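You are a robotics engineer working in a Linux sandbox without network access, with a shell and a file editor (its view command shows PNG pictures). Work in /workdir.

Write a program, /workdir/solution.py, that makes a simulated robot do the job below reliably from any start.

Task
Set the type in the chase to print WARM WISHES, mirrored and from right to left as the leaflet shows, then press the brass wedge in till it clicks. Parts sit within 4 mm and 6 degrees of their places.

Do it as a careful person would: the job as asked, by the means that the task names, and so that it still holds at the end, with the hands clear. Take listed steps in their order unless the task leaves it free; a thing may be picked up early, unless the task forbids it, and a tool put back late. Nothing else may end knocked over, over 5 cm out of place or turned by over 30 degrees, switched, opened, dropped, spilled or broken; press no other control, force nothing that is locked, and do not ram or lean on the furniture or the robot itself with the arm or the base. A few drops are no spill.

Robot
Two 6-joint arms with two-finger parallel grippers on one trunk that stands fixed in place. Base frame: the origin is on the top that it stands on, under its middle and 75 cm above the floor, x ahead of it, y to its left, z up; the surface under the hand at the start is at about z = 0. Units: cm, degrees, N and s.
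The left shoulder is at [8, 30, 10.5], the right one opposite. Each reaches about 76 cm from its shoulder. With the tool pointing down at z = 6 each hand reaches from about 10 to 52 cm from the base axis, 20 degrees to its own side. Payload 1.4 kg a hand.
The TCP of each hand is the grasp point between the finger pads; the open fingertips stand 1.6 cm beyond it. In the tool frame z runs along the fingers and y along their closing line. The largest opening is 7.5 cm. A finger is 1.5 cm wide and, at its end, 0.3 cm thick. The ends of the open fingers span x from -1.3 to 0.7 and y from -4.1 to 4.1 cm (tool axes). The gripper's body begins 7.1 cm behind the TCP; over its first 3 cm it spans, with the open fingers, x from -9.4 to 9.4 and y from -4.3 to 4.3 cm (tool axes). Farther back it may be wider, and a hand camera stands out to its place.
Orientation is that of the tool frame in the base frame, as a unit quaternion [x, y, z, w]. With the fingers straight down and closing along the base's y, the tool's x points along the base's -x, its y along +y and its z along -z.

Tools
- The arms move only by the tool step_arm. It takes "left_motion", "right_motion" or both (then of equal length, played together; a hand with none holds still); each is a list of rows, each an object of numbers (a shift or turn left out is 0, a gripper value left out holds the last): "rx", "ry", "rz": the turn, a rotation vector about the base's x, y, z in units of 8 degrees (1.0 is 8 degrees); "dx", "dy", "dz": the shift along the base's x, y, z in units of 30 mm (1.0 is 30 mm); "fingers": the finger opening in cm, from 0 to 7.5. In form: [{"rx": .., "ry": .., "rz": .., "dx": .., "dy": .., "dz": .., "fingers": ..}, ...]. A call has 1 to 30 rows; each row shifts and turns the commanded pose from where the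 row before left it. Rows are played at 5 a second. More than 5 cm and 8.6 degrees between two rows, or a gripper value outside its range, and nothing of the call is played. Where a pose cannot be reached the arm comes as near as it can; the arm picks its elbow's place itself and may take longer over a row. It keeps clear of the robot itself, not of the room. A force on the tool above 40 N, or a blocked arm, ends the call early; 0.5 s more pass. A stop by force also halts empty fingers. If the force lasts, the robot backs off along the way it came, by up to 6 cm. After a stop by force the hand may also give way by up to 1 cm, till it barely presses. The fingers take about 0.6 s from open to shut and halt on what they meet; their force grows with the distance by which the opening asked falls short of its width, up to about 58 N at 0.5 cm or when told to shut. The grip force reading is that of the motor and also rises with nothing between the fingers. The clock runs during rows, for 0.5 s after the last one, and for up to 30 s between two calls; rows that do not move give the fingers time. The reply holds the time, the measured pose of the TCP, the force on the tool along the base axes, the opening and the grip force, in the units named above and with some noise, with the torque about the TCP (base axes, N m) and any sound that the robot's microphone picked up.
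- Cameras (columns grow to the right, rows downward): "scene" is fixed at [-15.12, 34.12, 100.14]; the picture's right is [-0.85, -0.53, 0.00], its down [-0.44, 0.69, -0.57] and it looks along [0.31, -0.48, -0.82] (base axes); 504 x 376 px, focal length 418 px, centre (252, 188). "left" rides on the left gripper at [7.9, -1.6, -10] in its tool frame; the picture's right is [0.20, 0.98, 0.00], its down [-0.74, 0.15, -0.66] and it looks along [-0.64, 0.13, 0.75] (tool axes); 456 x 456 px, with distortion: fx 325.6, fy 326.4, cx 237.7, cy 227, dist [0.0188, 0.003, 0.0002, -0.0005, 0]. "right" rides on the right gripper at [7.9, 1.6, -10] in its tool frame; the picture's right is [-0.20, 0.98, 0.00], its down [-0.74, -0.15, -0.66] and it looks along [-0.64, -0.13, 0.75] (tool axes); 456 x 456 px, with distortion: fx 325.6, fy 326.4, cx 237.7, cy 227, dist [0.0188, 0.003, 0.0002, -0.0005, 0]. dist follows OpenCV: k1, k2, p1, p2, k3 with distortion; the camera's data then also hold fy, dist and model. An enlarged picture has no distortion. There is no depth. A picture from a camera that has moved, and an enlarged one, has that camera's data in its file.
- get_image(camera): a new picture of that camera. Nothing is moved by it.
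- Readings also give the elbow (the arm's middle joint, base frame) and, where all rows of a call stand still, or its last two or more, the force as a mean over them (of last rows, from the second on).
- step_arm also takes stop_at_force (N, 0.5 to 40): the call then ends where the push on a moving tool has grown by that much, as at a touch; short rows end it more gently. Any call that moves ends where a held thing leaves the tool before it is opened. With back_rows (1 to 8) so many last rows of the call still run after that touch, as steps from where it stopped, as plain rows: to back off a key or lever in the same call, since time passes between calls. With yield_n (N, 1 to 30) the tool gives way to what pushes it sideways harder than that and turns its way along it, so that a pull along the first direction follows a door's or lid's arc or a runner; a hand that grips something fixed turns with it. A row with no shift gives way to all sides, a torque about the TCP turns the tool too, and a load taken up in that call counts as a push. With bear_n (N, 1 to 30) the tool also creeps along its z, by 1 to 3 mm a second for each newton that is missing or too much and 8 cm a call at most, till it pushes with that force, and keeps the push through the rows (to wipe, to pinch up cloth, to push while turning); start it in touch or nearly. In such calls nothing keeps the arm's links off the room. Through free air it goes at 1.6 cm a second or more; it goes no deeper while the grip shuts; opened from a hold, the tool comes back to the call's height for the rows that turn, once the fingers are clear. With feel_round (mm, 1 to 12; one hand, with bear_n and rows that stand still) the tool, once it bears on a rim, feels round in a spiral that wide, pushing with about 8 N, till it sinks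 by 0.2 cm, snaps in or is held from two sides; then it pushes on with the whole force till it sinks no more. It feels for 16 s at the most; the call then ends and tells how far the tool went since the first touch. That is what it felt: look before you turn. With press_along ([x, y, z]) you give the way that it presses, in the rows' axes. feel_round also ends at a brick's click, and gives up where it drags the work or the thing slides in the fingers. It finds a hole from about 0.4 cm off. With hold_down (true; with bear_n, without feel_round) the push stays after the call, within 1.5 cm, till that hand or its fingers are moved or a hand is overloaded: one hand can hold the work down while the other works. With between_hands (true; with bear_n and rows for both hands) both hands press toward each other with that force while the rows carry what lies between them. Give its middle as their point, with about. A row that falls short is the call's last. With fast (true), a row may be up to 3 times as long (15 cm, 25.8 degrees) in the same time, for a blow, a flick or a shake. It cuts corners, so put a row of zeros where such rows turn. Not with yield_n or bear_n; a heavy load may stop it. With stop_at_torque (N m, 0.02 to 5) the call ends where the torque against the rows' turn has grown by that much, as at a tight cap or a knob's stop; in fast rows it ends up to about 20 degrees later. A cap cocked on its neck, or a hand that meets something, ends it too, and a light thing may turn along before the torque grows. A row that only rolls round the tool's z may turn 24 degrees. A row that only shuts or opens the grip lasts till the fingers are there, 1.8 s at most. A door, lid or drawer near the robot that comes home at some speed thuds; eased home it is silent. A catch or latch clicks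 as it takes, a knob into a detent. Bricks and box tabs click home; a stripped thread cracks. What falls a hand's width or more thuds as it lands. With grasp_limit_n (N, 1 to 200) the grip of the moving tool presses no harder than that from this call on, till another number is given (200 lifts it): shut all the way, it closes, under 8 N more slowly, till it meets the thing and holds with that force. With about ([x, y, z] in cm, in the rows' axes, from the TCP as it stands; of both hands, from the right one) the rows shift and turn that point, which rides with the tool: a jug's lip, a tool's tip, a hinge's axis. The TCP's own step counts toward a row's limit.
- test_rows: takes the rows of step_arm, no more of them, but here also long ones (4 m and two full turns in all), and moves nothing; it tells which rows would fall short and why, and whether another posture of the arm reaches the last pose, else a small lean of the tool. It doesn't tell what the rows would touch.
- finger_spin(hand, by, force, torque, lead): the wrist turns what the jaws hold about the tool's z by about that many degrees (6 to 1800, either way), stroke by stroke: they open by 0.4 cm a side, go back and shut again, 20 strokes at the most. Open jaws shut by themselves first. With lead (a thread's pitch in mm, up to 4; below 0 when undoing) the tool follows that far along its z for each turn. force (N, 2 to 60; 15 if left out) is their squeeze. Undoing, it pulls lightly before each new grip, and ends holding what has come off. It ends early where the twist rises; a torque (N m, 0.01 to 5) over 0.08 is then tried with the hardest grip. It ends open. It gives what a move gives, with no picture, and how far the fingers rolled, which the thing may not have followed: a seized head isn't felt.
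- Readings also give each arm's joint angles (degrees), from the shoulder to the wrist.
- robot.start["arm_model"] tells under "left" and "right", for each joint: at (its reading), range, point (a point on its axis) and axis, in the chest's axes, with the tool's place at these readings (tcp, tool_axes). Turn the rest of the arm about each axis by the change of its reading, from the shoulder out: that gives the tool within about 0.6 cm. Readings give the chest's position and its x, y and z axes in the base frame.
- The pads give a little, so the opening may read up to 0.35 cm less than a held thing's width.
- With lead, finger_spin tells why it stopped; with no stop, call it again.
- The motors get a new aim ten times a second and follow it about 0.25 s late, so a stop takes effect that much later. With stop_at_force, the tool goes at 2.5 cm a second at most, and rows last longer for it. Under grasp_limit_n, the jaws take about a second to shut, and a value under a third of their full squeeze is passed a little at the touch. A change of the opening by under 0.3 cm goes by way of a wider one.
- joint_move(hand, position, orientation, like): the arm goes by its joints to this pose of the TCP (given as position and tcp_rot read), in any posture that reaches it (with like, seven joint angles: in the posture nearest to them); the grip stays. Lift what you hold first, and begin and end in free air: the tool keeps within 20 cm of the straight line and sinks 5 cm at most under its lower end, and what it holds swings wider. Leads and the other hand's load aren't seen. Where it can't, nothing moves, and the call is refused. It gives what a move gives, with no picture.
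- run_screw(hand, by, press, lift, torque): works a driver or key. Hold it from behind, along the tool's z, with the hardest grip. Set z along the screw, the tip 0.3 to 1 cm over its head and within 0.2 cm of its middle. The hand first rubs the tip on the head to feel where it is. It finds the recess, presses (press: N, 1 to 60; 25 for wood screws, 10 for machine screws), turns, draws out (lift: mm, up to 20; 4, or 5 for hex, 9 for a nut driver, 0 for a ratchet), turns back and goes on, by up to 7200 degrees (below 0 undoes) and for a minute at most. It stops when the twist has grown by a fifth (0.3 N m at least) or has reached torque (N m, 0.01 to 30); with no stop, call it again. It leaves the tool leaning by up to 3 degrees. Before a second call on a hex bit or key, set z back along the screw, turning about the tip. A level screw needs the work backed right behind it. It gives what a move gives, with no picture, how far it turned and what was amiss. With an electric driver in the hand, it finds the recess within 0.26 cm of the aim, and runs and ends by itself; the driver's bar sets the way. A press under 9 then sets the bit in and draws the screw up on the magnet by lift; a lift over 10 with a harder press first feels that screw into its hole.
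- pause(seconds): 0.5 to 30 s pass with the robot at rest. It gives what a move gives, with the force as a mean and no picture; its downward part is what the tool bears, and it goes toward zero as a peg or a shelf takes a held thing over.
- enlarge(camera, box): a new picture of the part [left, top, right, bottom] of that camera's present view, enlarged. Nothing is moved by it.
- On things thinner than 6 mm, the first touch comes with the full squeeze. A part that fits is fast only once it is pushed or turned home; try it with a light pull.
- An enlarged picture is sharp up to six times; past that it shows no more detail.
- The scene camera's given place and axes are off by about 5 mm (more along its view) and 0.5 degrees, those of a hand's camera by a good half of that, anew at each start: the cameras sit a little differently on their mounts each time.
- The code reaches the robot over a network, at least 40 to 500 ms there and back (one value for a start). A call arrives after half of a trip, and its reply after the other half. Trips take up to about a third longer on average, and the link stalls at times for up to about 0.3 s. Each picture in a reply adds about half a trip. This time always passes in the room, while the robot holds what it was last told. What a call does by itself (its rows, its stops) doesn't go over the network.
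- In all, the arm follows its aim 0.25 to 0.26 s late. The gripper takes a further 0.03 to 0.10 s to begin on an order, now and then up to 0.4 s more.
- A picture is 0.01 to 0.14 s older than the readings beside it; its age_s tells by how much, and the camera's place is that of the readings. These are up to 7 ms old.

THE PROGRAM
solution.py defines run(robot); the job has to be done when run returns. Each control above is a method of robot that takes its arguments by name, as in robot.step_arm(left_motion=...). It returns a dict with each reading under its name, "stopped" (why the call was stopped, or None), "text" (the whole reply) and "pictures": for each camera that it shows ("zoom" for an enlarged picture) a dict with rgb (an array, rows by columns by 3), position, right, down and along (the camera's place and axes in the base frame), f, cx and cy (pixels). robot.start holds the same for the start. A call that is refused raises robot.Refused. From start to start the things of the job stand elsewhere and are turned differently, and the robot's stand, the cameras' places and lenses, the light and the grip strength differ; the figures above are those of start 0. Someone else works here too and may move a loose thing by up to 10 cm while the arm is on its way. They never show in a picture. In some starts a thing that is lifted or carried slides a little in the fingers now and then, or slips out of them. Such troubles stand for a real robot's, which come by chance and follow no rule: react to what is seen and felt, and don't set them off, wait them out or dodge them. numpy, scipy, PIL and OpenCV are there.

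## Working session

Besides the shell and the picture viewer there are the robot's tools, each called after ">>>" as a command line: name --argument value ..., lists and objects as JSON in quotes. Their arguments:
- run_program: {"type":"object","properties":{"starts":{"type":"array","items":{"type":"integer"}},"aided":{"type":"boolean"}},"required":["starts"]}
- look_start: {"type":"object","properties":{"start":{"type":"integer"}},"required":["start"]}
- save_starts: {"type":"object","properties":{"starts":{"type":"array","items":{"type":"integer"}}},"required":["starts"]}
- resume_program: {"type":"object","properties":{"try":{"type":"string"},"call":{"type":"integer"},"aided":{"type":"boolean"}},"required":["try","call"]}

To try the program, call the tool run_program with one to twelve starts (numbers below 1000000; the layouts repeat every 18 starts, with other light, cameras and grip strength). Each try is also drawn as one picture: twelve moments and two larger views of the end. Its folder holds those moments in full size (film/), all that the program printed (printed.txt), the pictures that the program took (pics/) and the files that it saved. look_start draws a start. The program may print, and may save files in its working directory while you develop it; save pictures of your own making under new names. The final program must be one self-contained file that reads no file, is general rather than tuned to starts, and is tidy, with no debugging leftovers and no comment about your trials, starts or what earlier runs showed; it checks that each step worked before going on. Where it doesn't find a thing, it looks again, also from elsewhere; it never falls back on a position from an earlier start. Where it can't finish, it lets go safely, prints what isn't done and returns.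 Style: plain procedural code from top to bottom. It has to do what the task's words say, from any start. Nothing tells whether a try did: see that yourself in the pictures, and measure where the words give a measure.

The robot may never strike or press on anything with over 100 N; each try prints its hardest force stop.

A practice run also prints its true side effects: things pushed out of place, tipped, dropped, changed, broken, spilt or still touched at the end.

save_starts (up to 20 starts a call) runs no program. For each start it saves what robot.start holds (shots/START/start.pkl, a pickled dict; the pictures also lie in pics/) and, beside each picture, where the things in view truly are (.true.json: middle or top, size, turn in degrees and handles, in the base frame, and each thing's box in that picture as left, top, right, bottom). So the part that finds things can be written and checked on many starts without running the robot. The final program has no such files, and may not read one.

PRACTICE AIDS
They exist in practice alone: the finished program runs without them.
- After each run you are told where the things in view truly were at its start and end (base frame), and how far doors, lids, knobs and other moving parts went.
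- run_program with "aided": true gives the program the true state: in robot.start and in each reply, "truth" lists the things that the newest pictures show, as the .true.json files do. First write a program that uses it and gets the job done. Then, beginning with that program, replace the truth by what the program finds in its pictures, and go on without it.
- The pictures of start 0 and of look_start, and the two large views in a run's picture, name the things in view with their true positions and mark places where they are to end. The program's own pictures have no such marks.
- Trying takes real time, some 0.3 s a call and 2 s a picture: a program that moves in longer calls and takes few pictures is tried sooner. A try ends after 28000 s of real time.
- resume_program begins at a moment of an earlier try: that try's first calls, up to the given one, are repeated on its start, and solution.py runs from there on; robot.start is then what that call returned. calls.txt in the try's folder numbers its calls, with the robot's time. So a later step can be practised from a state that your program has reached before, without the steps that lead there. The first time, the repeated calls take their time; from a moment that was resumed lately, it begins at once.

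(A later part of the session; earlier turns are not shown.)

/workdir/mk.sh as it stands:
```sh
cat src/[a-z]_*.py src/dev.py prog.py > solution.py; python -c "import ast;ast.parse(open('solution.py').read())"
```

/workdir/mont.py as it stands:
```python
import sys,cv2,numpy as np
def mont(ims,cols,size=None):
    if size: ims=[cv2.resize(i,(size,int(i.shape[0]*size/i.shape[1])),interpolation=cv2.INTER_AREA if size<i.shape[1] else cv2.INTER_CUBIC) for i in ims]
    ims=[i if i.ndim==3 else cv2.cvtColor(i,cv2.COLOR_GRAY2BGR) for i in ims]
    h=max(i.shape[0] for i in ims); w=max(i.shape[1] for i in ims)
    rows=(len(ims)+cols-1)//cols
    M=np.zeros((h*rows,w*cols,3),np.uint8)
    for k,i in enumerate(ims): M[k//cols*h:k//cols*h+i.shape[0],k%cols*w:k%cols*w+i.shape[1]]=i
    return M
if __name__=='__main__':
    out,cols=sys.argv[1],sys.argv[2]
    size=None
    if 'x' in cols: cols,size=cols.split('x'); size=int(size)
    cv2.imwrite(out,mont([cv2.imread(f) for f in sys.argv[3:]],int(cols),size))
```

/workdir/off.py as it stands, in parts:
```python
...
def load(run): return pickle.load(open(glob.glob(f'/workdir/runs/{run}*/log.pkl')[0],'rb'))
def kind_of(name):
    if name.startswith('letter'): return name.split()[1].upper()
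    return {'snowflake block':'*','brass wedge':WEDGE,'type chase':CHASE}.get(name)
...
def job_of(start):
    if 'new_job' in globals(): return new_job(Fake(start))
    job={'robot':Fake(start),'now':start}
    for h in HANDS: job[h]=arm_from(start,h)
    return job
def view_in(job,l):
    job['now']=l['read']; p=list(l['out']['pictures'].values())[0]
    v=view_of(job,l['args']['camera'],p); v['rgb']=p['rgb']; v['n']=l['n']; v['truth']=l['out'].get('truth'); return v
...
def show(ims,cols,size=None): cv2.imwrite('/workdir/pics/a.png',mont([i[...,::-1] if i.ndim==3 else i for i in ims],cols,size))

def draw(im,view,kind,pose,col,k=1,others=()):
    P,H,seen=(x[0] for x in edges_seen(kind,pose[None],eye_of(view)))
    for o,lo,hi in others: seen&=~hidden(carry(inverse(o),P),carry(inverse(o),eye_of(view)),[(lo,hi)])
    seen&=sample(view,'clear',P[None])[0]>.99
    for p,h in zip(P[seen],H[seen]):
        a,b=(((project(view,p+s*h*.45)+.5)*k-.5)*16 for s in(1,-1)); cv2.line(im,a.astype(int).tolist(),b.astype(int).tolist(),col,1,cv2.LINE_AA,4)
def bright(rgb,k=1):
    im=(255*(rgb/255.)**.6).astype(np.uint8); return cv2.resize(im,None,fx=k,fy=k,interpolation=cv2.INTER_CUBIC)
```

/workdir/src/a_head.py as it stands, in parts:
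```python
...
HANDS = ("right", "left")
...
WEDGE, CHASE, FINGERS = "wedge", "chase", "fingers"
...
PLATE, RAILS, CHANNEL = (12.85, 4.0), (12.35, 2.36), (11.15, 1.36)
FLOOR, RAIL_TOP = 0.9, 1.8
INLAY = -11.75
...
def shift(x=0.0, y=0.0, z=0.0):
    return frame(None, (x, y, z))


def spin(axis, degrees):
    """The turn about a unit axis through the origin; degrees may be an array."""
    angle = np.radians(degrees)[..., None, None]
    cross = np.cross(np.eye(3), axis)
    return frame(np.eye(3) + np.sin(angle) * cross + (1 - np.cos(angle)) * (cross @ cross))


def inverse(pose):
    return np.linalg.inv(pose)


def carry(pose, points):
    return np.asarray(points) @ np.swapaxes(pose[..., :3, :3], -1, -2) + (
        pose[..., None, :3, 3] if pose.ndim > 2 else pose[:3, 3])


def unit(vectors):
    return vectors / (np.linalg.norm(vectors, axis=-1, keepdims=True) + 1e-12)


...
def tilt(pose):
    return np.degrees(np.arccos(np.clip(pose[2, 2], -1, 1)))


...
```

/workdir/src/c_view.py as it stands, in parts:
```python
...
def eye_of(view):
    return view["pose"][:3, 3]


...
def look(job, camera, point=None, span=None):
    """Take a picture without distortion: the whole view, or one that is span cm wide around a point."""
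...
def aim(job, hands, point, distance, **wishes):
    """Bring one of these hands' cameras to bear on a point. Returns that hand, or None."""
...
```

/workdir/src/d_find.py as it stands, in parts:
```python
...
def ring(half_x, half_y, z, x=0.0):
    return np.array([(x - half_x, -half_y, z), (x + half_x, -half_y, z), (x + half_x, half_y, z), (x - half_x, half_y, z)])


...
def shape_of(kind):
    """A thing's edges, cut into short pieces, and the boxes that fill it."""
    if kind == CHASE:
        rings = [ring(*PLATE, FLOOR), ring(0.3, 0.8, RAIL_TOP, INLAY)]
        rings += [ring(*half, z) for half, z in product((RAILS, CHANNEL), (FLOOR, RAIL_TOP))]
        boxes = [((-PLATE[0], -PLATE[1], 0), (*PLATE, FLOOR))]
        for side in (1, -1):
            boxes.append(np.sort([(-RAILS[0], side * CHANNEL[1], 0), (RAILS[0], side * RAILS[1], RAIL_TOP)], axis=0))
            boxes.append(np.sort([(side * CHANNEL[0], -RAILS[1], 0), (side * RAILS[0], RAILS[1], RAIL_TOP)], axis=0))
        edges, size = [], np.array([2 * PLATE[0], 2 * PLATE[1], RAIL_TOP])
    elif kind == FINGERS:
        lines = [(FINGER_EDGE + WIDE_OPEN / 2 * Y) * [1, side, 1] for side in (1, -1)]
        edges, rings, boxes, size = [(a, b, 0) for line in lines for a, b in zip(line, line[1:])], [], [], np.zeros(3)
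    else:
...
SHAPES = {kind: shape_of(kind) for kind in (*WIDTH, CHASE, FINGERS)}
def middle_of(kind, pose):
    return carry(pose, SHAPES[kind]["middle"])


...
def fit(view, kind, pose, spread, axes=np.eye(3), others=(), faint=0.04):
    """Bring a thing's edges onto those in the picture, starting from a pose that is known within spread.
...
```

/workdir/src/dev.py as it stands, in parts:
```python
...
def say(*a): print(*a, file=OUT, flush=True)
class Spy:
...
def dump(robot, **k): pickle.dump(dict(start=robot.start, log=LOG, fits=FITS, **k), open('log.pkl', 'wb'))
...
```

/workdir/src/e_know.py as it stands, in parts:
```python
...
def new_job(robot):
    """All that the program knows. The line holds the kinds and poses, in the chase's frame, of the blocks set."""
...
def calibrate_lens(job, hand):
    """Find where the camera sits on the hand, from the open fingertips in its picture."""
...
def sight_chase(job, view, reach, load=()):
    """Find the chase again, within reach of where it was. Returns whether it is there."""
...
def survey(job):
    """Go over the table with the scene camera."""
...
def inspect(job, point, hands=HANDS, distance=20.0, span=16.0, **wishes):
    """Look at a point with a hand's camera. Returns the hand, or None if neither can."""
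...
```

>>> run_program --starts '[11,15,17]' --aided true

```text
start 11: the program ran to its end; ended at 143 s after 122 calls; force stops 2, the hardest at 40 N; side effects: type is still touched; picture: runs/013_start11/film.png
truly, at the start (base frame, cm): type chase middle [25.4, -23.4, 0.9], turned -90.0 degrees; letter w block middle [46.1, -3.2, 1.2], turned 163.0 degrees; letter a block middle [35.7, -13.1, 1.2], turned 41.0 degrees; letter r block middle [30.2, 0.5, 1.6], turned 152.0 degrees; letter m block middle [33.0, -21.9, 1.2], turned -132.0 degrees; letter w block middle [43.4, -29.2, 1.3], turned 168.0 degrees; letter i block middle [38.7, -26.0, 1.4], turned -46.0 degrees; letter s block middle [43.5, -50.4, 1.2], turned 110.0 degrees; letter h block middle [22.2, -52.9, 1.6], turned 61.0 degrees; letter e block middle [40.2, 10.6, 1.2], turned -148.0 degrees; letter s block middle [12.0, -44.6, 1.2], turned 147.0 degrees; brass wedge middle [42.2, -17.8, 1.6], turned 112.0 degrees; printed proof card middle [39.9, -29.2, 0.1], turned -91.0 degrees; round album tag middle [44.5, 24.0, 1.8], turned -86.0 degrees; snowflake stud middle [32.8, 29.5, 0.4], turned -90.0 degrees; teal album cover middle [44.5, 39.5, 2.3], turned -91.0 degrees
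truly, at the end (base frame, cm): type chase middle [25.3, -24.0, 0.9], turned -90.0 degrees; letter w block middle [25.4, -33.6, 2.0], turned -90.0 degrees; letter a block middle [25.7, -31.8, 9.5], turned -91.0 degrees; letter r block middle [30.2, 0.5, 1.6], turned 152.0 degrees; letter m block middle [33.0, -21.9, 1.2], turned -132.0 degrees; snowflake block middle [15.3, -33.1, 1.2], turned 65.0 degrees; letter w block middle [43.4, -26.0, 1.3], turned 179.0 degrees; letter i block middle [38.7, -26.0, 1.4], turned -46.0 degrees; letter s block middle [43.5, -50.4, 1.2], turned 110.0 degrees; letter h block middle [22.2, -52.9, 1.6], turned 61.0 degrees; letter e block middle [40.2, 10.6, 1.2], turned -148.0 degrees; letter s block middle [12.0, -44.6, 1.2], turned 147.0 degrees; brass wedge middle [42.2, -17.8, 1.6], turned 112.0 degrees; round album tag middle [44.5, 24.0, 1.8], turned -86.0 degrees; snowflake stud middle [32.8, 29.5, 0.4], turned -90.0 degrees; teal album cover middle [44.5, 39.5, 2.3], turned -91.0 degrees
CRASH
178.87166094779968

start 15: the program ran to its end; ended at 113 s after 98 calls; force stops 0; side effects: type is still touched; picture: runs/013_start15/film.png
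truly, at the start (base frame, cm): type chase middle [27.9, -12.3, 0.9], turned -88.0 degrees; letter w block middle [36.2, -5.4, 1.2], turned -27.0 degrees; letter a block middle [18.2, -3.6, 1.2], turned -123.0 degrees; letter r block middle [43.2, 13.1, 1.2], turned -31.0 degrees; letter m block middle [40.3, -22.9, 1.4], turned 2.0 degrees; snowflake block middle [31.5, 15.8, 1.6], turned -134.0 degrees; letter w block middle [36.8, -35.7, 1.6], turned 155.0 degrees; letter i block middle [38.2, 23.5, 1.2], turned 105.0 degrees; letter s block middle [11.7, -41.3, 1.2], turned 103.0 degrees; letter h block middle [39.2, -30.0, 1.6], turned 156.0 degrees; letter e block middle [41.4, -5.8, 1.2], turned -34.0 degrees; letter s block middle [18.2, -41.4, 1.2], turned -145.0 degrees; brass wedge middle [45.3, -9.1, 0.7], turned -130.0 degrees; round album tag middle [44.5, 34.0, 1.8], turned -86.0 degrees; paper leaf spray middle [31.0, 32.5, 1.1], turned -90.0 degrees; leaf rest middle [31.0, 32.5, 0.4], turned -90.0 degrees
truly, at the end (base frame, cm): type chase middle [27.9, -12.3, 0.9], turned -88.0 degrees; letter w block middle [28.1, -21.9, 2.0], turned -88.0 degrees; letter a block middle [28.4, -17.8, 5.6], turned -88.0 degrees; letter r block middle [43.2, 13.1, 1.2], turned -31.0 degrees; letter m block middle [40.3, -22.9, 1.4], turned 2.0 degrees; snowflake block middle [31.5, 15.8, 1.6], turned -134.0 degrees; letter i block middle [38.2, 23.5, 1.2], turned 105.0 degrees; letter s block middle [11.7, -41.3, 1.2], turned 103.0 degrees; letter e block middle [41.4, -5.8, 1.2], turned -34.0 degrees; brass wedge middle [45.3, -9.1, 0.7], turned -130.0 degrees; round album tag middle [44.5, 34.0, 1.8], turned -86.0 degrees; paper leaf spray middle [31.0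, 32.5, 1.1], turned -90.0 degrees; leaf rest middle [31.0, 32.5, 0.4], turned -90.0 degrees; printed proof card middle [41.3, -17.1, 0.1], turned -113.0 degrees; snowflake stud middle [32.8, 39.5, 0.4], turned -90.0 degrees; red type tray middle [32.4, -36.6, 0.4], turned -86.0 degrees
CRASH
142.30294561386108

start 17: the program ran to its end; ended at 121 s after 89 calls; force stops 0; side effects: type is still touched; picture: runs/013_start17/film.png
truly, at the start (base frame, cm): type chase middle [20.5, -1.5, 0.9], turned -44.0 degrees; letter w block middle [51.6, 26.8, 1.2], turned 138.0 degrees; letter a block middle [26.3, -25.5, 1.6], turned 108.0 degrees; letter r block middle [42.1, 7.1, 1.2], turned 17.0 degrees; letter m block middle [13.4, -21.9, 1.2], turned -103.0 degrees; snowflake block middle [47.0, 18.8, 1.2], turned -58.0 degrees; letter w block middle [22.9, -18.1, 1.2], turned -103.0 degrees; letter i block middle [24.7, 38.7, 1.2], turned 90.0 degrees; letter s block middle [36.3, -34.8, 1.6], turned -94.0 degrees; letter h block middle [41.1, -16.9, 1.3], turned 125.0 degrees; letter e block middle [42.4, 13.8, 1.2], turned 71.0 degrees; letter s block middle [37.6, -12.2, 1.4], turned 102.0 degrees; brass wedge middle [36.5, 5.1, 1.6], turned 97.0 degrees; letter o block middle [35.5, 21.5, 1.6], turned -96.0 degrees; letter t block middle [30.8, -30.7, 1.6], turned -91.0 degrees; red type tray middle [30.8, -30.7, 0.4], turned -93.0 degrees
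truly, at the end (base frame, cm): type chase middle [20.5, -1.5, 0.9], turned -44.0 degrees; letter w block middle [28.4, 4.2, 1.2], turned 151.0 degrees; letter a block middle [26.3, -25.5, 1.6], turned 108.0 degrees; letter r block middle [42.1, 7.1, 1.2], turned 17.0 degrees; letter m block middle [13.4, -21.9, 1.2], turned -103.0 degrees; snowflake block middle [47.0, 18.8, 1.2], turned -58.0 degrees; letter w block middle [27.0, -8.1, 5.3], turned -44.0 degrees; letter i block middle [24.7, 38.7, 1.2], turned 90.0 degrees; letter s block middle [36.3, -34.8, 1.6], turned -94.0 degrees; letter h block middle [41.1, -16.9, 1.3], turned 125.0 degrees; letter e block middle [42.4, 13.8, 1.2], turned 71.0 degrees; letter s block middle [37.6, -12.2, 1.4], turned 102.0 degrees; brass wedge middle [36.5, 5.1, 1.6], turned 97.0 degrees; letter n block middle [23.5, 21.5, 1.6], turned -94.0 degrees; green type tray middle [29.5, 21.5, 0.4], turned -90.0 degrees; printed proof card middle [40.5, -9.3, 0.1], turned -88.0 degrees
CRASH
137.4334421157837
```

```bash
cd /workdir && cat > sm.sh <<'EOF'
for d in runs/$1*; do echo $d; grep -E "=====|MISSED|TRUE|failed|#|Stuck|Error|^no" $d/out.txt | cut -c1-380 | awk '/TRUE/{l=$0;next}{print substr($0,1,140)}END{print l}'; done
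EOF
sh sm.sh 013
```

```text
runs/013_start11
===== W 15 right 14 camera side 1.0 True 41.30570912361145
   MISSED
   MISSED
===== A 85 right 0 camera side -1.0 True 128.91823315620422
   # 104 step_arm stopped in row 2 (right hand): the force on the tool passed its limit at 40 N (the readings are from after the stop); the 
   MISSED
   MISSED
   # 120 step_arm stopped in row 2 (right hand): the force on the tool passed its limit at 40 N (the readings are from after the stop); the 
   MISSED
    if not set_in_line(job,h): raise Stuck('set')
<run_path>.Stuck: set
TRUE chase [25.3, -24.0, 0.9] -90.0:  W(9.7,0.1,2.0,y0,t0)
runs/013_start15
===== W 13 right 0 camera side -1.0 True 33.97804665565491
===== A 44 right 0 camera side 1.0 True 74.26990795135498
   MISSED
   MISSED
   MISSED
    if not set_in_line(job,h): raise Stuck('set')
<run_path>.Stuck: set
TRUE chase [27.9, -12.3, 0.9] -88.0:  W(9.6,-0.1,2.0,y0,t0)
runs/013_start17
===== W 14 left 14 camera side 1.0 [28.  4.] 39.55936121940613
===== W 35 right 0 camera side 1.0 True 69.82626938819885
   MISSED
   MISSED
   MISSED
    if not set_in_line(job,h): raise Stuck('set')
<run_path>.Stuck: set
```

```bash
cd /workdir && c() { cut -c1-130 | sed 's/  */ /g; s/sight /s/; s/ body / b/; s/ ink / i/; s/ score / sc/'; }; sed -n '/===== A 85/,/MISSED/p' runs/013_start11/out.txt | tail -n +6| c;  echo; sed -n '/===== A 44/,/MISSED/p' runs/013_start15/out.txt | tail -n +6| c; echo;  sed -n '/===== W 35/,/Trace/p' runs/013_start17/out.txt | tail -n +6| head -30| c
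```

```text
 load s0.72 b0.82 i0.80 sc7.12 [-0.01 -0.04 0.01 0.07 2.13 0. ] 2.5
 chase 3 s0.31 b0.72 i0.00 sc18.45 [ 1.87 0.12 0.03 2.3 -0.32 -0.44]
 side -1 [26.71 27.82]
 steer [ -1.83 -0.23 4.15 -13.63 1.67 1.21] [ 2. -1. 2.]
 steer [-0.17 -0.06 0.51 0.13 0.44 -0.43] [-0. 1. 6.]
 steer [-0.2 -0.01 0.47 0.54 0.67 -0.09] [-1. -1. 13.]
 load s0.73 b0.83 i0.78 sc7.11 [ 0. 0.01 0.01 -0.32 0.33 0.05] 2.5
 chase 0.25 s0.27 b0.69 i0.00 sc12.97 [ 0. -0.13 -0.02 -0.1 -0.28 -0.15]
 steer [-0.19 0.14 1.14 0.96 1.28 0.08] [-1. -1. 13.]
 steer [-0.23 0.12 0.89 0.55 1.33 0.41] [-4. -0. 22.]
 steer [-0.27 0.24 0.83 0.93 0.58 0.36] [-10. -0. 26.]
 steer [-0.31 0.28 0.54 0.7 0.82 0.38] [-12. 1. 32.]
 # 104 step_arm stopped in row 2 (right hand): the force on the tool passed its limit at 40 N (the readings are from after the s
 MISSED

 load s0.76 b0.88 i0.73 sc7.62 [ 0.04 -0.01 -0.08 -0.75 1.4 0.07] 2.49
 chase 3 s0.52 b0.67 i0.00 sc18.50 [-1.21 0.25 -0.58 0.59 -0.89 0.05]
 side -1 [25.4 43.49]
 steer [ 1.1 -0.78 4.68 -12.57 -0.21 0.14] [-2. -2. -2.]
 steer [ 0.16 0. -0.07 -0.62 0.08 -0.22] [1. 0. 0.]
 load s0.77 b0.83 i0.77 sc7.43 [-0. 0. 0.02 -0.24 0.18 -0.1 ] 2.49
 chase 0.25 s0.52 b0.64 i0.00 sc16.37 [-0.19 0.15 -0.2 0.22 -0.51 -0.04]
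 steer [ 0.38 -0.12 0.75 -1.07 0.4 -0.11] [1. 0. 0.]
 steer [-0.06 0.17 0.23 0.35 0.12 0.09] [0. 0. 1.]
 steer [ 0.03 -0.05 -0.1 0.11 -0.11 0.07] [ 2. -0. 0.]
 steer [ 0.03 -0.05 0.48 0.11 -0.11 0.07] [ 2. -0. 0.]
 steer [ 0.02 -0.05 0.33 0.36 0.13 0.08] [0. 0. 3.]
 steer [ 0.1 -0.01 0.29 0.19 0.01 -0.33] [-4. -2. 4.]
 steer [ 0.08 -0. 0.27 0.19 0. -0.25] [-5. -2. 7.]
 swept [-0.08 0.31 1.16 13.13 -0.27 0.12] [2. 2. 4.]
 led [ 0.12 0.34 1.04 1.6 -0.92 -0.05] [-4. -2. 11.]
 steer [ 0.12 0.34 0.74 1.6 -0.92 -0.05] [-4. -2. 11.]
 steer [ 0.15 0.37 0.68 0.27 -0.26 -0.17] [-5. 0. 16.]
 steer [ 0.14 0.37 0.64 0.19 -0.34 -0.01] [-5. 1. 20.]
 load s0.77 b0.82 i0.77 sc7.27 [ 0. -0. -0.02 -0.02 -0.05 -0.2 ] 2.49
 chase 0.2 s0.46 b0.59 i0.00 sc9.13 [-0.17 -0.23 0.05 0.07 0.11 -0.09]
 MISSED

 load s0.80 b0.92 i0.62 sc8.32 [-0.09 -0. 0.12 0.03 0.67 -0.13] 2.48
 chase 3 s0.56 b0.77 i0.00 sc31.45 [-0.34 -0.26 -0.17 -0.9 -1.08 -0.58]
 side 1 [19.38 40.45]
 steer [ 0.33 0.62 3.83 12.14 0.39 0.19] [-2. -1. -1.]
 steer [0.08 0.06 0.11 0.05 0.09 0.37] [-5. -5. -1.]
 load s0.80 b0.88 i0.69 sc8.75 [ 0.01 -0.01 -0.02 0.17 0.18 -0.14] 2.48
 chase 0.25 s0.49 b0.72 i0.00 sc21.97 [ 0.23 -0.29 -0.12 0.49 0.02 0.07]
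 steer [-0.13 0.38 0.95 -0.26 -0.09 0.46] [-5. -5. -1.]
 steer [-0.01 -0.08 -0.12 -0.57 0.01 0.2 ] [ 0. 1. -0.]
 steer [-0.01 -0.08 0.46 -0.57 0.01 0.2 ] [ 0. 1. -0.]
 steer [-0.09 -0. 0.3 -0.09 0.04 -0.18] [3. 3. 4.]
 steer [-0.11 0.02 0.3 0.89 0.08 -0.06] [1. 3. 3.]
 steer [-0.03 -0.03 0.28 0.41 0. -0.19] [-0. 0. 5.]
 swept [ 0.05 -0.32 1.07 -12.68 -0.34 -0.31] [-4. -4. 1.]
 led [ 0.07 -0.15 1.32 -0.03 0.15 -0.4 ] [-0. 2. 12.]
 steer [ 0.07 -0.15 1.02 -0.03 0.15 -0.4 ] [-0. 2. 12.]
 steer [ 0.03 -0.11 0.86 0.17 -0.02 -0.16] [-1. -0. 17.]
 steer [ 0.03 -0.06 0.83 0.4 -0.55 0.06] [-2. 2. 23.]
 load s0.80 b0.88 i0.70 sc8.87 [ 0.01 0.02 -0.02 -0.77 0.77 0.5 ] 2.5
 chase 0.2 s0.41 b0.72 i0.00 sc17.30 [ 0.15 0.26 0.02 -0.15 -0.01 -0.33]
 MISSED
 steer [-0.04 0.17 -0.91 10.71 -1.43 0.29] [-5. -4. 5.]
 steer [-0.12 -0.1 -0.91 -0.95 0.55 0.05] [-6. -5. -2.]
 steer [-0.11 0.05 -0.11 -0.45 0.29 0.31] [ 4. 5. -0.]
 load s0.80 b0.87 i0.68 sc8.50 [ 0.01 0.01 -0.01 -0.24 0.03 -0.09] 2.5
 chase 0.25 s0.48 b0.69 i0.00 sc18.98 [-0.12 -0.3 -0.02 0.56 -0.23 0.4 ]
 steer [ 0.03 0.31 0.58 -1.24 0.51 0.01] [ 4. 5. -0.]
 steer [ 0.07 0.1 0.05 0.04 0.14 -0.21] [3. 3. 0.]
 steer [ 0.07 0.1 0.63 0.04 0.14 -0.21] [3. 3. 0.]
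 steer [ 0.03 0.15 0.29 0.25 0.22 -0.22] [2. 2. 3.]
```

```bash
cd /workdir && cat > ov.py <<'EOF'
from off import *
d=load(sys.argv[1]); job=job_of(d['start']); L={l['n']:l for l in d['log']}
for h in HANDS: job[h]=d['job'][h]
ns=sorted({f['n'] for f in d['fits']})
if len(sys.argv)<3: print([(n,''.join(sorted({f['kind'][0] for f in d['fits'] if f['n']==n}))) for n in ns]); sys.exit()
ims=[]; k=float(sys.argv[4]) if len(sys.argv)>4 else 1
for n in eval(sys.argv[2]):
    v=view_in(job,L[n]); im=bright(v['rgb'],k); F=[f for f in d['fits'] if f['n']==n and f['res']]
    for kind in {f['kind'] for f in F}:
        f=max([f for f in F if f['kind']==kind],key=lambda f:f['res']['score']); v['pose']=f['cam']
        draw(im,v if kind==CHASE else {**v,'clear':np.ones_like(v['clear'])},kind,f['res']['pose'],(255,0,0) if kind==CHASE else (0,255,0),k,f['others'])
    cv2.putText(im,str(n),(3,24),0,.9,(255,255,0),2); ims.append(im)
show(ims,int(sys.argv[3]))
EOF
python ov.py 013_start17; python ov.py 013_start15
```

```text
[(17, 'W'), (19, 'W'), (28, 'W'), (39, 'W'), (42, 'W'), (50, 'Wc'), (52, 'Wc'), (61, 'Wc'), (65, 'Wc'), (74, 'Wc'), (78, 'Wc'), (87, 'Wc')]
[(13, 'c'), (16, 'W'), (18, 'W'), (26, 'Wc'), (28, 'Wc'), (34, 'Wc'), (37, 'Wc'), (42, 'c'), (44, 'c'), (47, 'A'), (49, 'A'), (56, 'Ac'), (58, 'Ac'), (68, 'Ac'), (72, 'Ac'), (82, 'Ac'), (86, 'Ac'), (96, 'Ac')]
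```

```bash
cd /workdir && python ov.py 013_start17 "[52,61]" 2 1.6
```

```text
(no output)
```

View /workdir/pics/a.png

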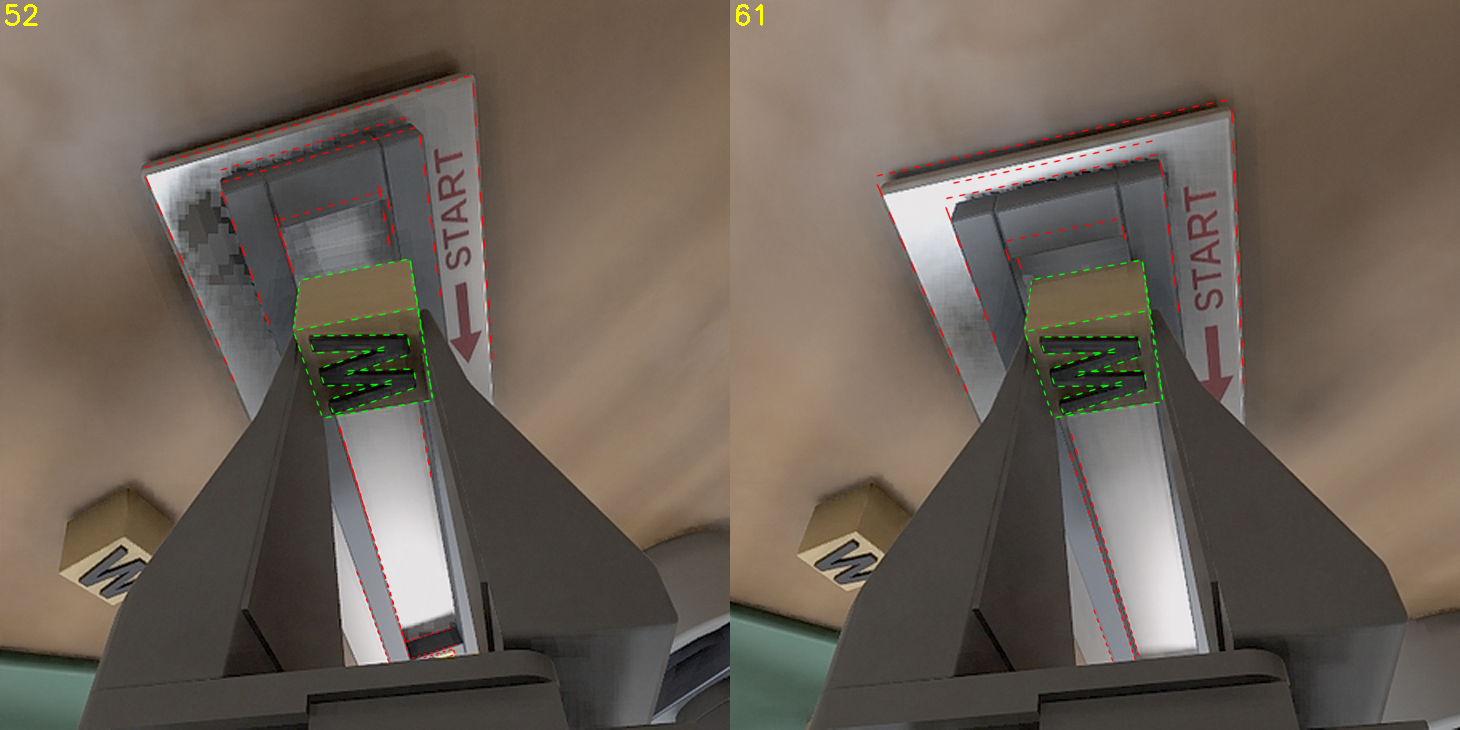

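```bash
cd /workdir && cat > cmp.py <<'EOF'
from off import *
def tpose(t): return shift(*t['centre'])@spin(Z,t['yaw'])
for r in sorted(glob.glob('runs/'+sys.argv[1]+'*')):
    d=load(r[5:]); L={l['n']:l for l in d['log']}; print(r)
    for n in sorted({f['n'] for f in d['fits']}):
        F=[f for f in d['fits'] if f['n']==n and f['res']]; ks={f['kind'] for f in F}
        if len(ks)<2: continue
        b={k==CHASE:max([f['res'] for f in F if f['kind']==k],key=lambda f:f['score']) for k in ks}
        T=L[n]['out']['truth']; T=T['things'] if isinstance(T,dict) else T
        c=[t for t in T if 'chase' in t['name']]; k=b[False]['kind']; mid=middle_of(k,b[False]['pose'])
        bl=sorted([t for t in T if kind_of(t['name'])==k],key=lambda t:np.linalg.norm(mid-t['centre']))
        if not c or not bl: continue
        tr=carry(inverse(tpose(c[0])@shift(z=-.9)),np.array(bl[0]['centre'])); es=carry(inverse(b[True]['pose']),mid)
        cam=carry(inverse(b[True]['pose']),F[0]['cam'][:3,3])
        print(n,k,'true',tr.round(1),'err',(es-tr),'cam',np.sign(cam[0]-es[0]),'tilt %.0f/%d'%(tilt(inverse(b[True]['pose'])@b[False]['pose']),bl[0]['tilt']))
EOF
python cmp.py 013 | sed 's/  */ /g'; python cmp.py 012_start17 | sed 's/  */ /g'
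```

```text
runs/013_start11
28 W true [9.1 0.1 7.6] err [ 0.04 -0.17 0.21] cam 1.0 tilt 3/2
30 W true [9. 0.1 3.9] err [-0.29 -0.1 0.2 ] cam 1.0 tilt 11/11
40 W true [9.2 0. 2. ] err [-0.44 -0.05 0.1 ] cam 1.0 tilt 1/0
43 W true [9.4 0.1 4.3] err [-0.33 -0.14 0.21] cam 1.0 tilt 11/11
52 W true [ 9.4 -0.1 2.9] err [-0.38 -0.15 0.24] cam 1.0 tilt 1/1
56 W true [ 9.3 -0.2 3.5] err [-0.35 -0.07 0.19] cam 1.0 tilt 12/12
63 W true [9.2 0.1 2. ] err [-0.42 -0.16 0.19] cam 1.0 tilt 1/2
68 W true [9.8 0.1 2. ] err [-0.69 -0.13 0.16] cam 1.0 tilt 1/3
73 W true [9.9 0. 2.3] err [-0.8 -0.06 0.08] cam 1.0 tilt 2/3
78 W true [9.8 0.1 2.1] err [-0.01 -0.13 0.07] cam 1.0 tilt 0/2
97 A true [6.4 0.2 8.2] err [-1.37 0.01 0.16] cam -1.0 tilt 3/2
100 A true [8. 0.3 4.5] err [-1.3 -0. 0.14] cam -1.0 tilt 12/13
108 A true [8.2 0.3 4.4] err [-1.3 -0. 0.14] cam -1.0 tilt 12/12
116 A true [7.9 0.8 4.4] err [-1.17 0.01 0.25] cam -1.0 tilt 12/12
runs/013_start15
26 W true [9.8 0.4 8.2] err [0.23 0.18 0.38] cam -1.0 tilt 2/2
28 W true [ 9.2 -0.1 3.8] err [0.32 0.09 0.09] cam -1.0 tilt 11/10
34 W true [ 8.7 -0.1 2.2] err [0.08 0.11 0.11] cam -1.0 tilt 0/2
37 W true [ 9.6 -0.1 2.1] err [0.2 0.13 0.09] cam -1.0 tilt 0/2
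56 A true [ 6.5 -0.1 8.7] err [ 1.51 -0.09 0.14] cam 1.0 tilt 1/2
58 A true [5.7 0.3 3.8] err [ 1.46 -0.17 0.43] cam 1.0 tilt 10/10
68 A true [5.4 0.6 2.9] err [1.66 0.02 0.11] cam 1.0 tilt 0/1
72 A true [5.1 0.1 3.7] err [ 1.4 -0.18 0.38] cam 1.0 tilt 11/11
82 A true [5.4 0.7 2.9] err [1.43 0.01 0.09] cam 1.0 tilt 1/1
86 A true [5.4 0.2 3.6] err [ 1.35 -0.23 0.43] cam 1.0 tilt 11/12
96 A true [5.4 0.7 2.9] err [1.38 0.07 0.08] cam 1.0 tilt 1/1
runs/013_start17
50 W true [9.3 0.3 7.7] err [ 0.07 -0.23 0.33] cam 1.0 tilt 1/2
52 W true [9. 0.2 4. ] err [-0.07 -0.02 0.47] cam 1.0 tilt 11/12
61 W true [ 9.3 -0.2 2.9] err [-0.33 -0.13 0.27] cam 1.0 tilt 1/2
65 W true [9.3 0.1 3.7] err [-0.02 -0.03 0.36] cam 1.0 tilt 12/13
74 W true [ 9.4 -0.4 2.9] err [-0.33 -0.03 0.3 ] cam 1.0 tilt 1/1
78 W true [ 9.2 -0.2 3.5] err [-0.03 -0.02 0.4 ] cam 1.0 tilt 13/13
87 W true [ 9.3 -0.4 2.9] err [ 0.05 -0.02 0.25] cam 1.0 tilt 1/1
runs/012_start17
48 W true [8.8 0.3 8.2] err [-0.29 0.03 0.26] cam -1.0 tilt 3/3
50 W true [ 9.3 -0. 4.2] err [-0.13 0.14 0.27] cam -1.0 tilt 11/10
57 W true [ 9.4 -0.1 2. ] err [-0.16 0.06 0.23] cam -1.0 tilt 1/1
61 W true [ 9.8 -0.1 2. ] err [-0.04 0.09 0.24] cam -1.0 tilt 0/2
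64 W true [ 9.8 -0.1 2. ] err [-0.04 0.09 0.23] cam -1.0 tilt 0/2
85 A true [7.8 0.1 7.8] err [ 0. -0.34 0.36] cam 1.0 tilt 2/1
87 A true [6.7 0.4 3.7] err [ 0.04 -0.15 0.16] cam 1.0 tilt 11/9
94 A true [6.5 0. 2.4] err [ 0.12 -0.1 0.23] cam 1.0 tilt 1/3
97 A true [7.4 0. 2. ] err [ 0.35 -0.16 0.53] cam 1.0 tilt 2/2
102 A true [7.5 0. 2. ] err [ 0.07 -0.1 0.22] cam 1.0 tilt 2/3
```

```bash
cd /workdir && cp prog.py prog_line.py && cat > prog.py <<'EOF'
def run(robot):
    robot=Spy(robot); t0=time.time(); job=new_job(robot)
    try:
        say([calibrate_lens(job,h) for h in HANDS])
        survey(job)
        inspect(job,job['chase']['pose'][:3,3],distance=30,span=45)
        for p,tw,sl in (((11,-1,1),(-.3,1),68),((11,0,1),(-1,0.3),68),((-11,0,1),(1,.3),68),((-11,0,1),(-1,.3),55),((-11,0,1),(0,1),68),((11,0,1),(0,1),0),((-11,0,1),(0,1),0)):
            c=job['chase']['pose']; P=carry(c,np.array(p,float))
            h=aim(job,HANDS,P,19,slant=sl,toward=c[:3,:3]@unit(np.r_[tw,0.]))
            if h:
                v=look(job,h); sight_chase(job,v,3); v=look(job,h,carry(job['chase']['pose'],np.array(p,float)),9); sight_chase(job,v,.1); say(robot.n,carry(inverse(job['chase']['pose']),eye_of(v)))
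    except Exception: say(traceback.format_exc()); print('CRASH')
    dump(robot,job={k:v for k,v in job.items() if k not in('robot',)}); print(time.time()-t0)
EOF
sh mk.sh
```

```text
(no output)
```

>>> run_program --starts '[15]'

```text
start 15: the program ran to its end; ended at 60 s after 38 calls; force stops 0; side effects: none; picture: runs/014_start15/film.png
truly, at the start (base frame, cm): type chase middle [27.9, -12.3, 0.9], turned -88.0 degrees; letter w block middle [36.2, -5.4, 1.2], turned -27.0 degrees; letter a block middle [18.2, -3.6, 1.2], turned -123.0 degrees; letter r block middle [43.2, 13.1, 1.2], turned -31.0 degrees; letter m block middle [40.3, -22.9, 1.4], turned 2.0 degrees; snowflake block middle [31.5, 15.8, 1.6], turned -134.0 degrees; letter w block middle [36.8, -35.7, 1.6], turned 155.0 degrees; letter i block middle [38.2, 23.5, 1.2], turned 105.0 degrees; letter s block middle [11.7, -41.3, 1.2], turned 103.0 degrees; letter h block middle [39.2, -30.0, 1.6], turned 156.0 degrees; letter e block middle [41.4, -5.8, 1.2], turned -34.0 degrees; letter s block middle [18.2, -41.4, 1.2], turned -145.0 degrees; brass wedge middle [45.3, -9.1, 0.7], turned -130.0 degrees; round album tag middle [44.5, 34.0, 1.8], turned -86.0 degrees; paper leaf spray middle [31.0, 32.5, 1.1], turned -90.0 degrees; leaf rest middle [31.0, 32.5, 0.4], turned -90.0 degrees
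truly, at the end (base frame, cm): type chase middle [27.9, -12.3, 0.9], turned -88.0 degrees; letter w block middle [36.2, -5.4, 1.2], turned -27.0 degrees; letter a block middle [18.2, -3.6, 1.2], turned -123.0 degrees; letter r block middle [43.2, 13.1, 1.2], turned -31.0 degrees; letter m block middle [40.3, -22.9, 1.4], turned 2.0 degrees; snowflake block middle [31.5, 15.8, 1.6], turned -134.0 degrees; letter w block middle [36.8, -35.7, 1.6], turned 155.0 degrees; letter i block middle [38.2, 23.5, 1.2], turned 105.0 degrees; letter s block middle [11.7, -41.3, 1.2], turned 103.0 degrees; letter h block middle [39.2, -30.0, 1.6], turned 156.0 degrees; letter e block middle [41.4, -5.8, 1.2], turned -34.0 degrees; letter s block middle [18.2, -41.4, 1.2], turned -145.0 degrees; brass wedge middle [45.3, -9.1, 0.7], turned -130.0 degrees; paper rose middle [21.5, 33.0, 0.8], turned -90.0 degrees; paper leaf spray middle [31.0, 32.5, 1.1], turned -90.0 degrees; lace bow middle [21.0, 39.5, 0.5], turned -10.0 degrees
70.54197764396667
```

```bash
cd /workdir && cat runs/014*/out.txt | sed 's/  */ /g'
```

```text
[True, True]
 chase 3 sight 0.85 body 0.69 ink 0.00 score 39.56 [-1.4 -0.52 -0.63 2.61 0.21 2.11]
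 chase 3 sight 0.57 body 0.79 ink 0.00 score 36.83 [-1.12 0.08 0.67 0.01 0.49 -0.71]
 chase 0.1 sight 0.30 body 0.56 ink 0.00 score 3.69 [-0.08 -0.01 0.04 -0.12 -0.01 0.08]
16 [ 9.82 -19.05 15.96]
 chase 3 sight 0.96 body 0.84 ink 0.00 score 75.17 [ 0.27 -0.04 -0.05 0.22 0.37 0.74]
 chase 0.1 sight 0.40 body 0.70 ink 0.00 score 17.03 [-0.1 0.01 -0.04 0.1 0.09 0.03]
19 [26.66 -6.56 17.55]
 chase 3 sight 0.73 body 0.81 ink 0.00 score 51.14 [ 1.56 -1.13 -0.09 0.3 -2.35 -6.46]
 chase 0.1 sight 0.41 body 0.69 ink 0.00 score 15.71 [ 0.04 0.03 -0.1 -0.09 0.01 -0.06]
22 [-22.42 -4.06 17.45]
 chase 3 sight 0.61 body 0.82 ink 0.00 score 46.59 [-2.56 0.7 -0.06 -0.88 3.48 6.68]
 chase 0.1 sight 0.32 body 0.79 ink 0.00 score 19.72 [ 0.02 0.01 0.02 -0.01 -0.04 0.05]
26 [ 7.19 -6.17 17.32]
 chase 3 sight 0.64 body 0.66 ink 0.00 score 23.51 [-0.7 -1.26 0.23 -1.18 -2.64 -6.77]
 chase 0.1 sight 0.36 body 0.36 ink 0.00 score -9.64 [-0.05 0.06 -0.03 -0.04 -0.03 -0.19]
30 [-12.14 -11.33 16.81]
 chase 3 sight 0.66 body 0.83 ink 0.00 score 50.66 [ 0.89 0.49 -0.99 -1.95 0.03 5.77]
 chase 0.1 sight 0.31 body 0.60 ink 0.00 score 6.46 [ 0.03 -0.05 0.01 0.12 0.02 0.06]
34 [ 9.96 -5.86 25.2 ]
 chase 3 sight 0.51 body 0.80 ink 0.00 score 34.08 [ 0.07 0.16 -0.04 0.61 1.13 0.53]
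 chase 0.1 sight 0.32 body 0.71 ink 0.00 score 12.63 [-0.01 0.02 0.03 0.02 0.09 0.01]
38 [-10.54 -3.8 24.35]
```

```bash
cd /workdir && python ov.py 014_start15 "[16,19,22,26]" 2 1.5
```

```text
(no output)
```

View /workdir/pics/a.png

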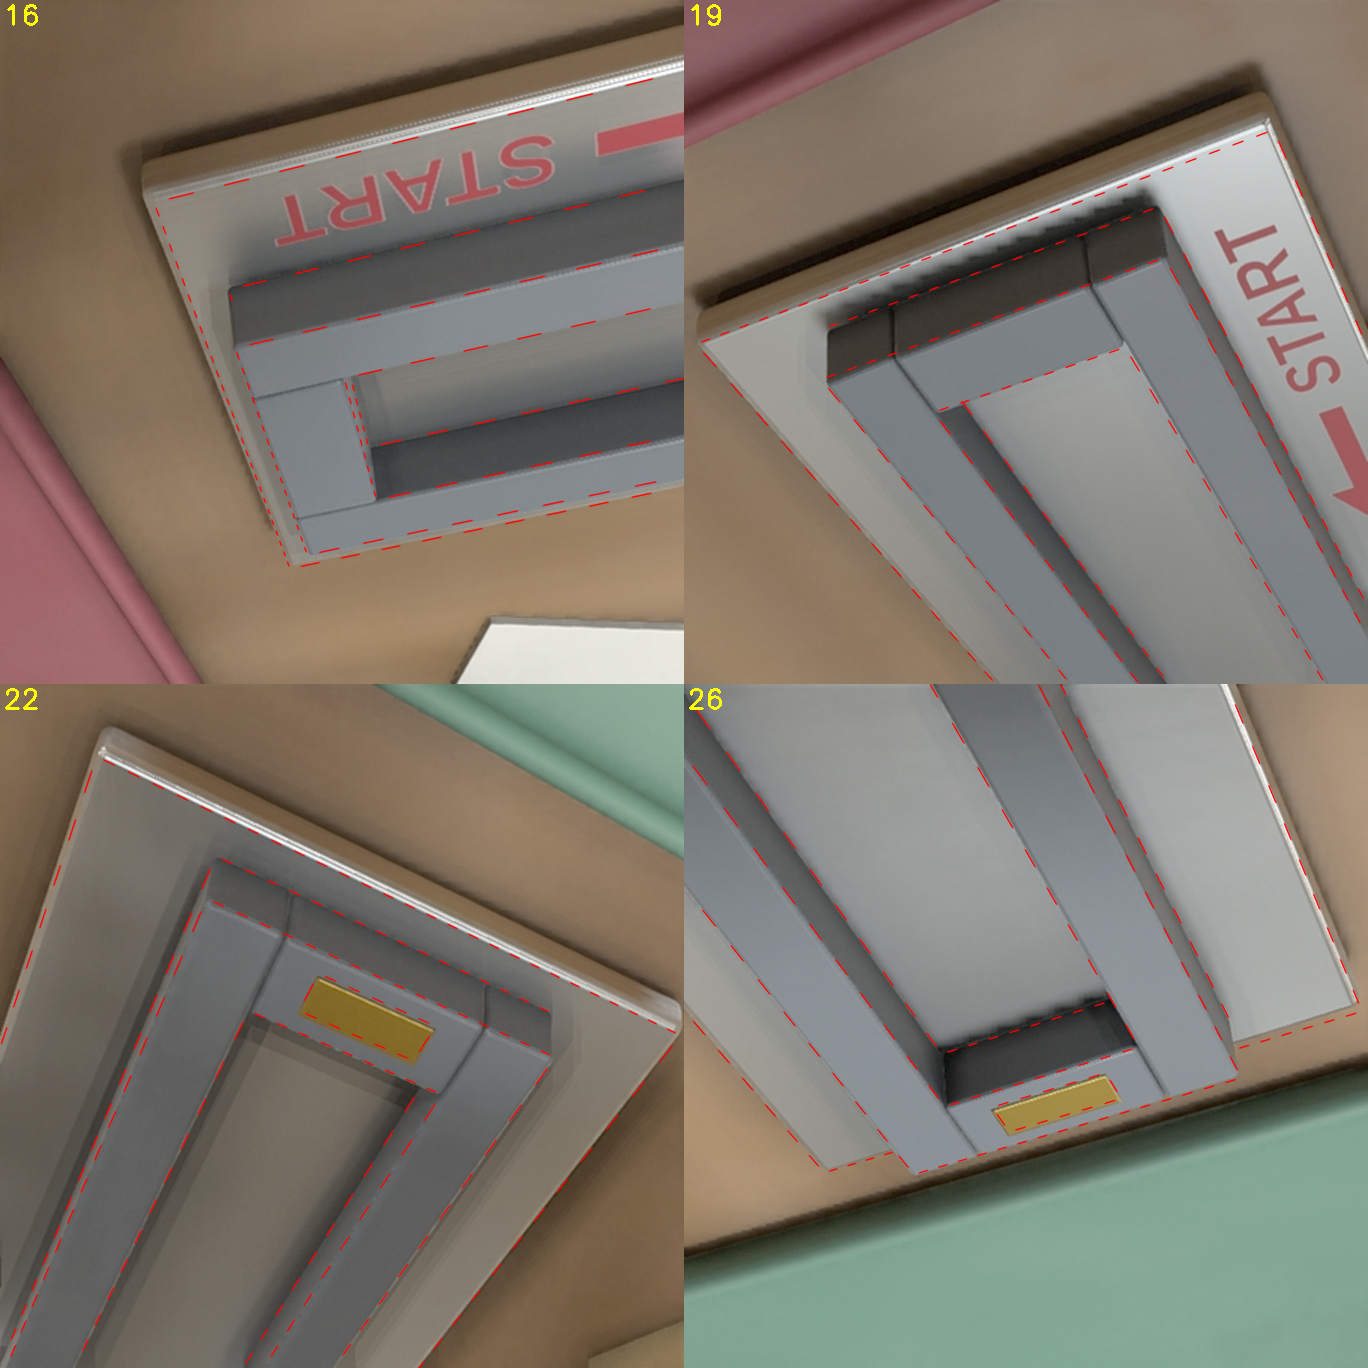

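```bash
cd /workdir && python - <<'EOF'
s=open('/workdir/src/d_find.py').read()
s=s.replace("rings = [ring(*PLATE, FLOOR), ring(0.3, 0.8, RAIL_TOP, INLAY)]","rings = [ring(*PLATE, FLOOR - BEVEL), ring(0.3, 0.8, RAIL_TOP, INLAY)]")
s=s.replace("boxes = [((-PLATE[0], -PLATE[1], 0), (*PLATE, FLOOR))]","boxes = [((-PLATE[0], -PLATE[1], 0), (*PLATE, FLOOR - BEVEL))]")
open('/workdir/src/d_find.py','w').write(s)
s=open('/workdir/src/a_head.py').read()
s=s.replace("FLOOR, RAIL_TOP = 0.9, 1.8","FLOOR, BEVEL, RAIL_TOP = 0.8, 0.05, 1.8")
open('/workdir/src/a_head.py','w').write(s)
EOF
cat > t25.py <<'EOF'
import off
from off import *
D=[]
for r in ('014_start15','013_start11','013_start15','013_start17'):
    d=load(r); job=job_of(d['start']); L={l['n']:l for l in d['log']}
    for h in HANDS: job[h]=d['job'][h]
    for n in sorted({f['n'] for f in d['fits']}):
        F=[f for f in d['fits'] if f['n']==n and f['res'] and f['kind']==CHASE]
        if not F: continue
        f=max(F,key=lambda f:f['res']['score'])
        if f['res']['body']<.66 or (r[:3]=='013' and f['res']['sight']<.5): continue
        v=view_in(job,L[n]); v['pose']=f['cam']; D.append([v,f['res']['pose'],f['others']])
print(len(D))
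P=dict(px=12.85,py=4.0,bev=.05,rx=12.35,ry=2.36,cx=11.15,cy=1.36,fl=.8)
def ev(P,upd=False):
    off.PLATE=(P['px'],P['py']); off.RAILS=(P['rx'],P['ry']); off.CHANNEL=(P['cx'],P['cy']); off.FLOOR=P['fl']; off.BEVEL=P['bev']; off.SHAPES[CHASE]=off.shape_of(CHASE)
    S=[]
    for x in D:
        f=fit(x[0],CHASE,x[1],np.array([.15,.1,.15,.4,.4,.3]),x[1][:3,:3],x[2],.07); S.append(f['body'])
        if upd: x[1]=f['pose']
    return np.mean(S)
ev(P,1); ev(P,1)
for it in range(3):
    for k in ('bev','fl','ry','cy','rx','cx'):
        ds=np.array([-.08,-.04,0,.04,.08])*(1 if it<2 else .6); sc=[ev({**P,k:P[k]+x}) for x in ds]
        c=np.polyfit(ds,sc,2); P[k]+=float(np.clip(-c[1]/2/c[0],ds[0],ds[-1]) if c[0]<0 else ds[np.argmax(sc)]); e=ev(P,1)
    print({k:round(v,3) for k,v in P.items()},round(e,3),flush=True)
EOF
OMP_NUM_THREADS=1 python t25.py
```

```text
26
{'px': 12.85, 'py': 4.0, 'bev': -0.03, 'rx': 12.332, 'ry': 2.361, 'cx': 11.133, 'cy': 1.362, 'fl': 0.788} 0.774
{'px': 12.85, 'py': 4.0, 'bev': -0.058, 'rx': 12.325, 'ry': 2.363, 'cx': 11.124, 'cy': 1.364, 'fl': 0.767} 0.773
{'px': 12.85, 'py': 4.0, 'bev': -0.072, 'rx': 12.31, 'ry': 2.359, 'cx': 11.153, 'cy': 1.366, 'fl': 0.754} 0.773
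```

```bash
cd /workdir && cat > t26.py <<'EOF'
import off
from off import *
def tpose(t): return shift(*t['centre'])@spin(Z,t['yaw'])
D=[]
for r in ('012_start17','013_start11','013_start15','013_start17'):
    d=load(r); job=job_of(d['start']); L={l['n']:l for l in d['log']}
    for h in HANDS: job[h]=d['job'][h]
    for n in sorted({f['n'] for f in d['fits']}):
        F=[f for f in d['fits'] if f['n']==n and f['res']]; ks={f['kind'] for f in F}
        if len(ks)<2: continue
        b={k==CHASE:max([f for f in F if f['kind']==k],key=lambda f:f['res']['score']) for k in ks}
        T=L[n]['out']['truth']; T=T['things'] if isinstance(T,dict) else T
        c=[t for t in T if 'chase' in t['name']]; k=b[False]['kind']; mid=middle_of(k,b[False]['res']['pose'])
        bl=sorted([t for t in T if kind_of(t['name'])==k],key=lambda t:np.linalg.norm(mid-t['centre']))
        tr=carry(inverse(tpose(c[0])@shift(z=-.9)),np.array(bl[0]['centre']))
        v=view_in(job,L[n]); v['pose']=F[0]['cam']; p=b[True]['res']['pose']; es=carry(inverse(p),mid)
        if L[n]['read']['right_ft_force'][2]<8: D.append((v,p@shift(*(es-tr)*[1,0,.5]),b[True]['others'],mid,tr,np.sign(carry(inverse(p),eye_of(v))[0]-es[0])))
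print(len(D))
for fl,bev,py,faint in ((.9,0,4,.07),(.8,0,4,.07),(.8,.05,4,.07),(.8,.1,4,.07),(.8,.03,3.96,.07),(.8,0,4,.12),(.8,0,4,.04)):
    off.FLOOR=fl; off.BEVEL=bev; off.PLATE=(8.85+py,py); off.SHAPES[CHASE]=off.shape_of(CHASE); E=[]
    for v,p,o,mid,tr,s in D:
        f=fit(v,CHASE,p,np.array([.3,.25,.3,.6,.6,.5]),p[:3,:3],o,faint); e=carry(inverse(f['pose']),mid)-tr; E.append(np.r_[e*[s,s,1],f['body']])
    E=np.array(E); print(fl,bev,py,faint,'mean',E.mean(0),'sd',E.std(0))
EOF
OMP_NUM_THREADS=1 python t26.py
```

```text
33
0.9 0 4 0.07 mean [-0.   -0.1   0.2   0.72] sd [0.14 0.08 0.12 0.03]
0.8 0 4 0.07 mean [ 0.05 -0.08  0.14  0.72] sd [0.12 0.08 0.11 0.04]
0.8 0.05 4 0.07 mean [ 0.03 -0.08  0.12  0.72] sd [0.15 0.08 0.11 0.04]
0.8 0.1 4 0.07 mean [-0.01 -0.07  0.08  0.71] sd [0.17 0.08 0.11 0.04]
0.8 0.03 3.96 0.07 mean [-0.03 -0.06  0.02  0.7 ] sd [0.17 0.08 0.1  0.04]
0.8 0 4 0.12 mean [ 0.03 -0.08  0.13  0.64] sd [0.14 0.08 0.11 0.04]
0.8 0 4 0.04 mean [ 0.05 -0.09  0.14  0.77] sd [0.12 0.08 0.11 0.04]
```

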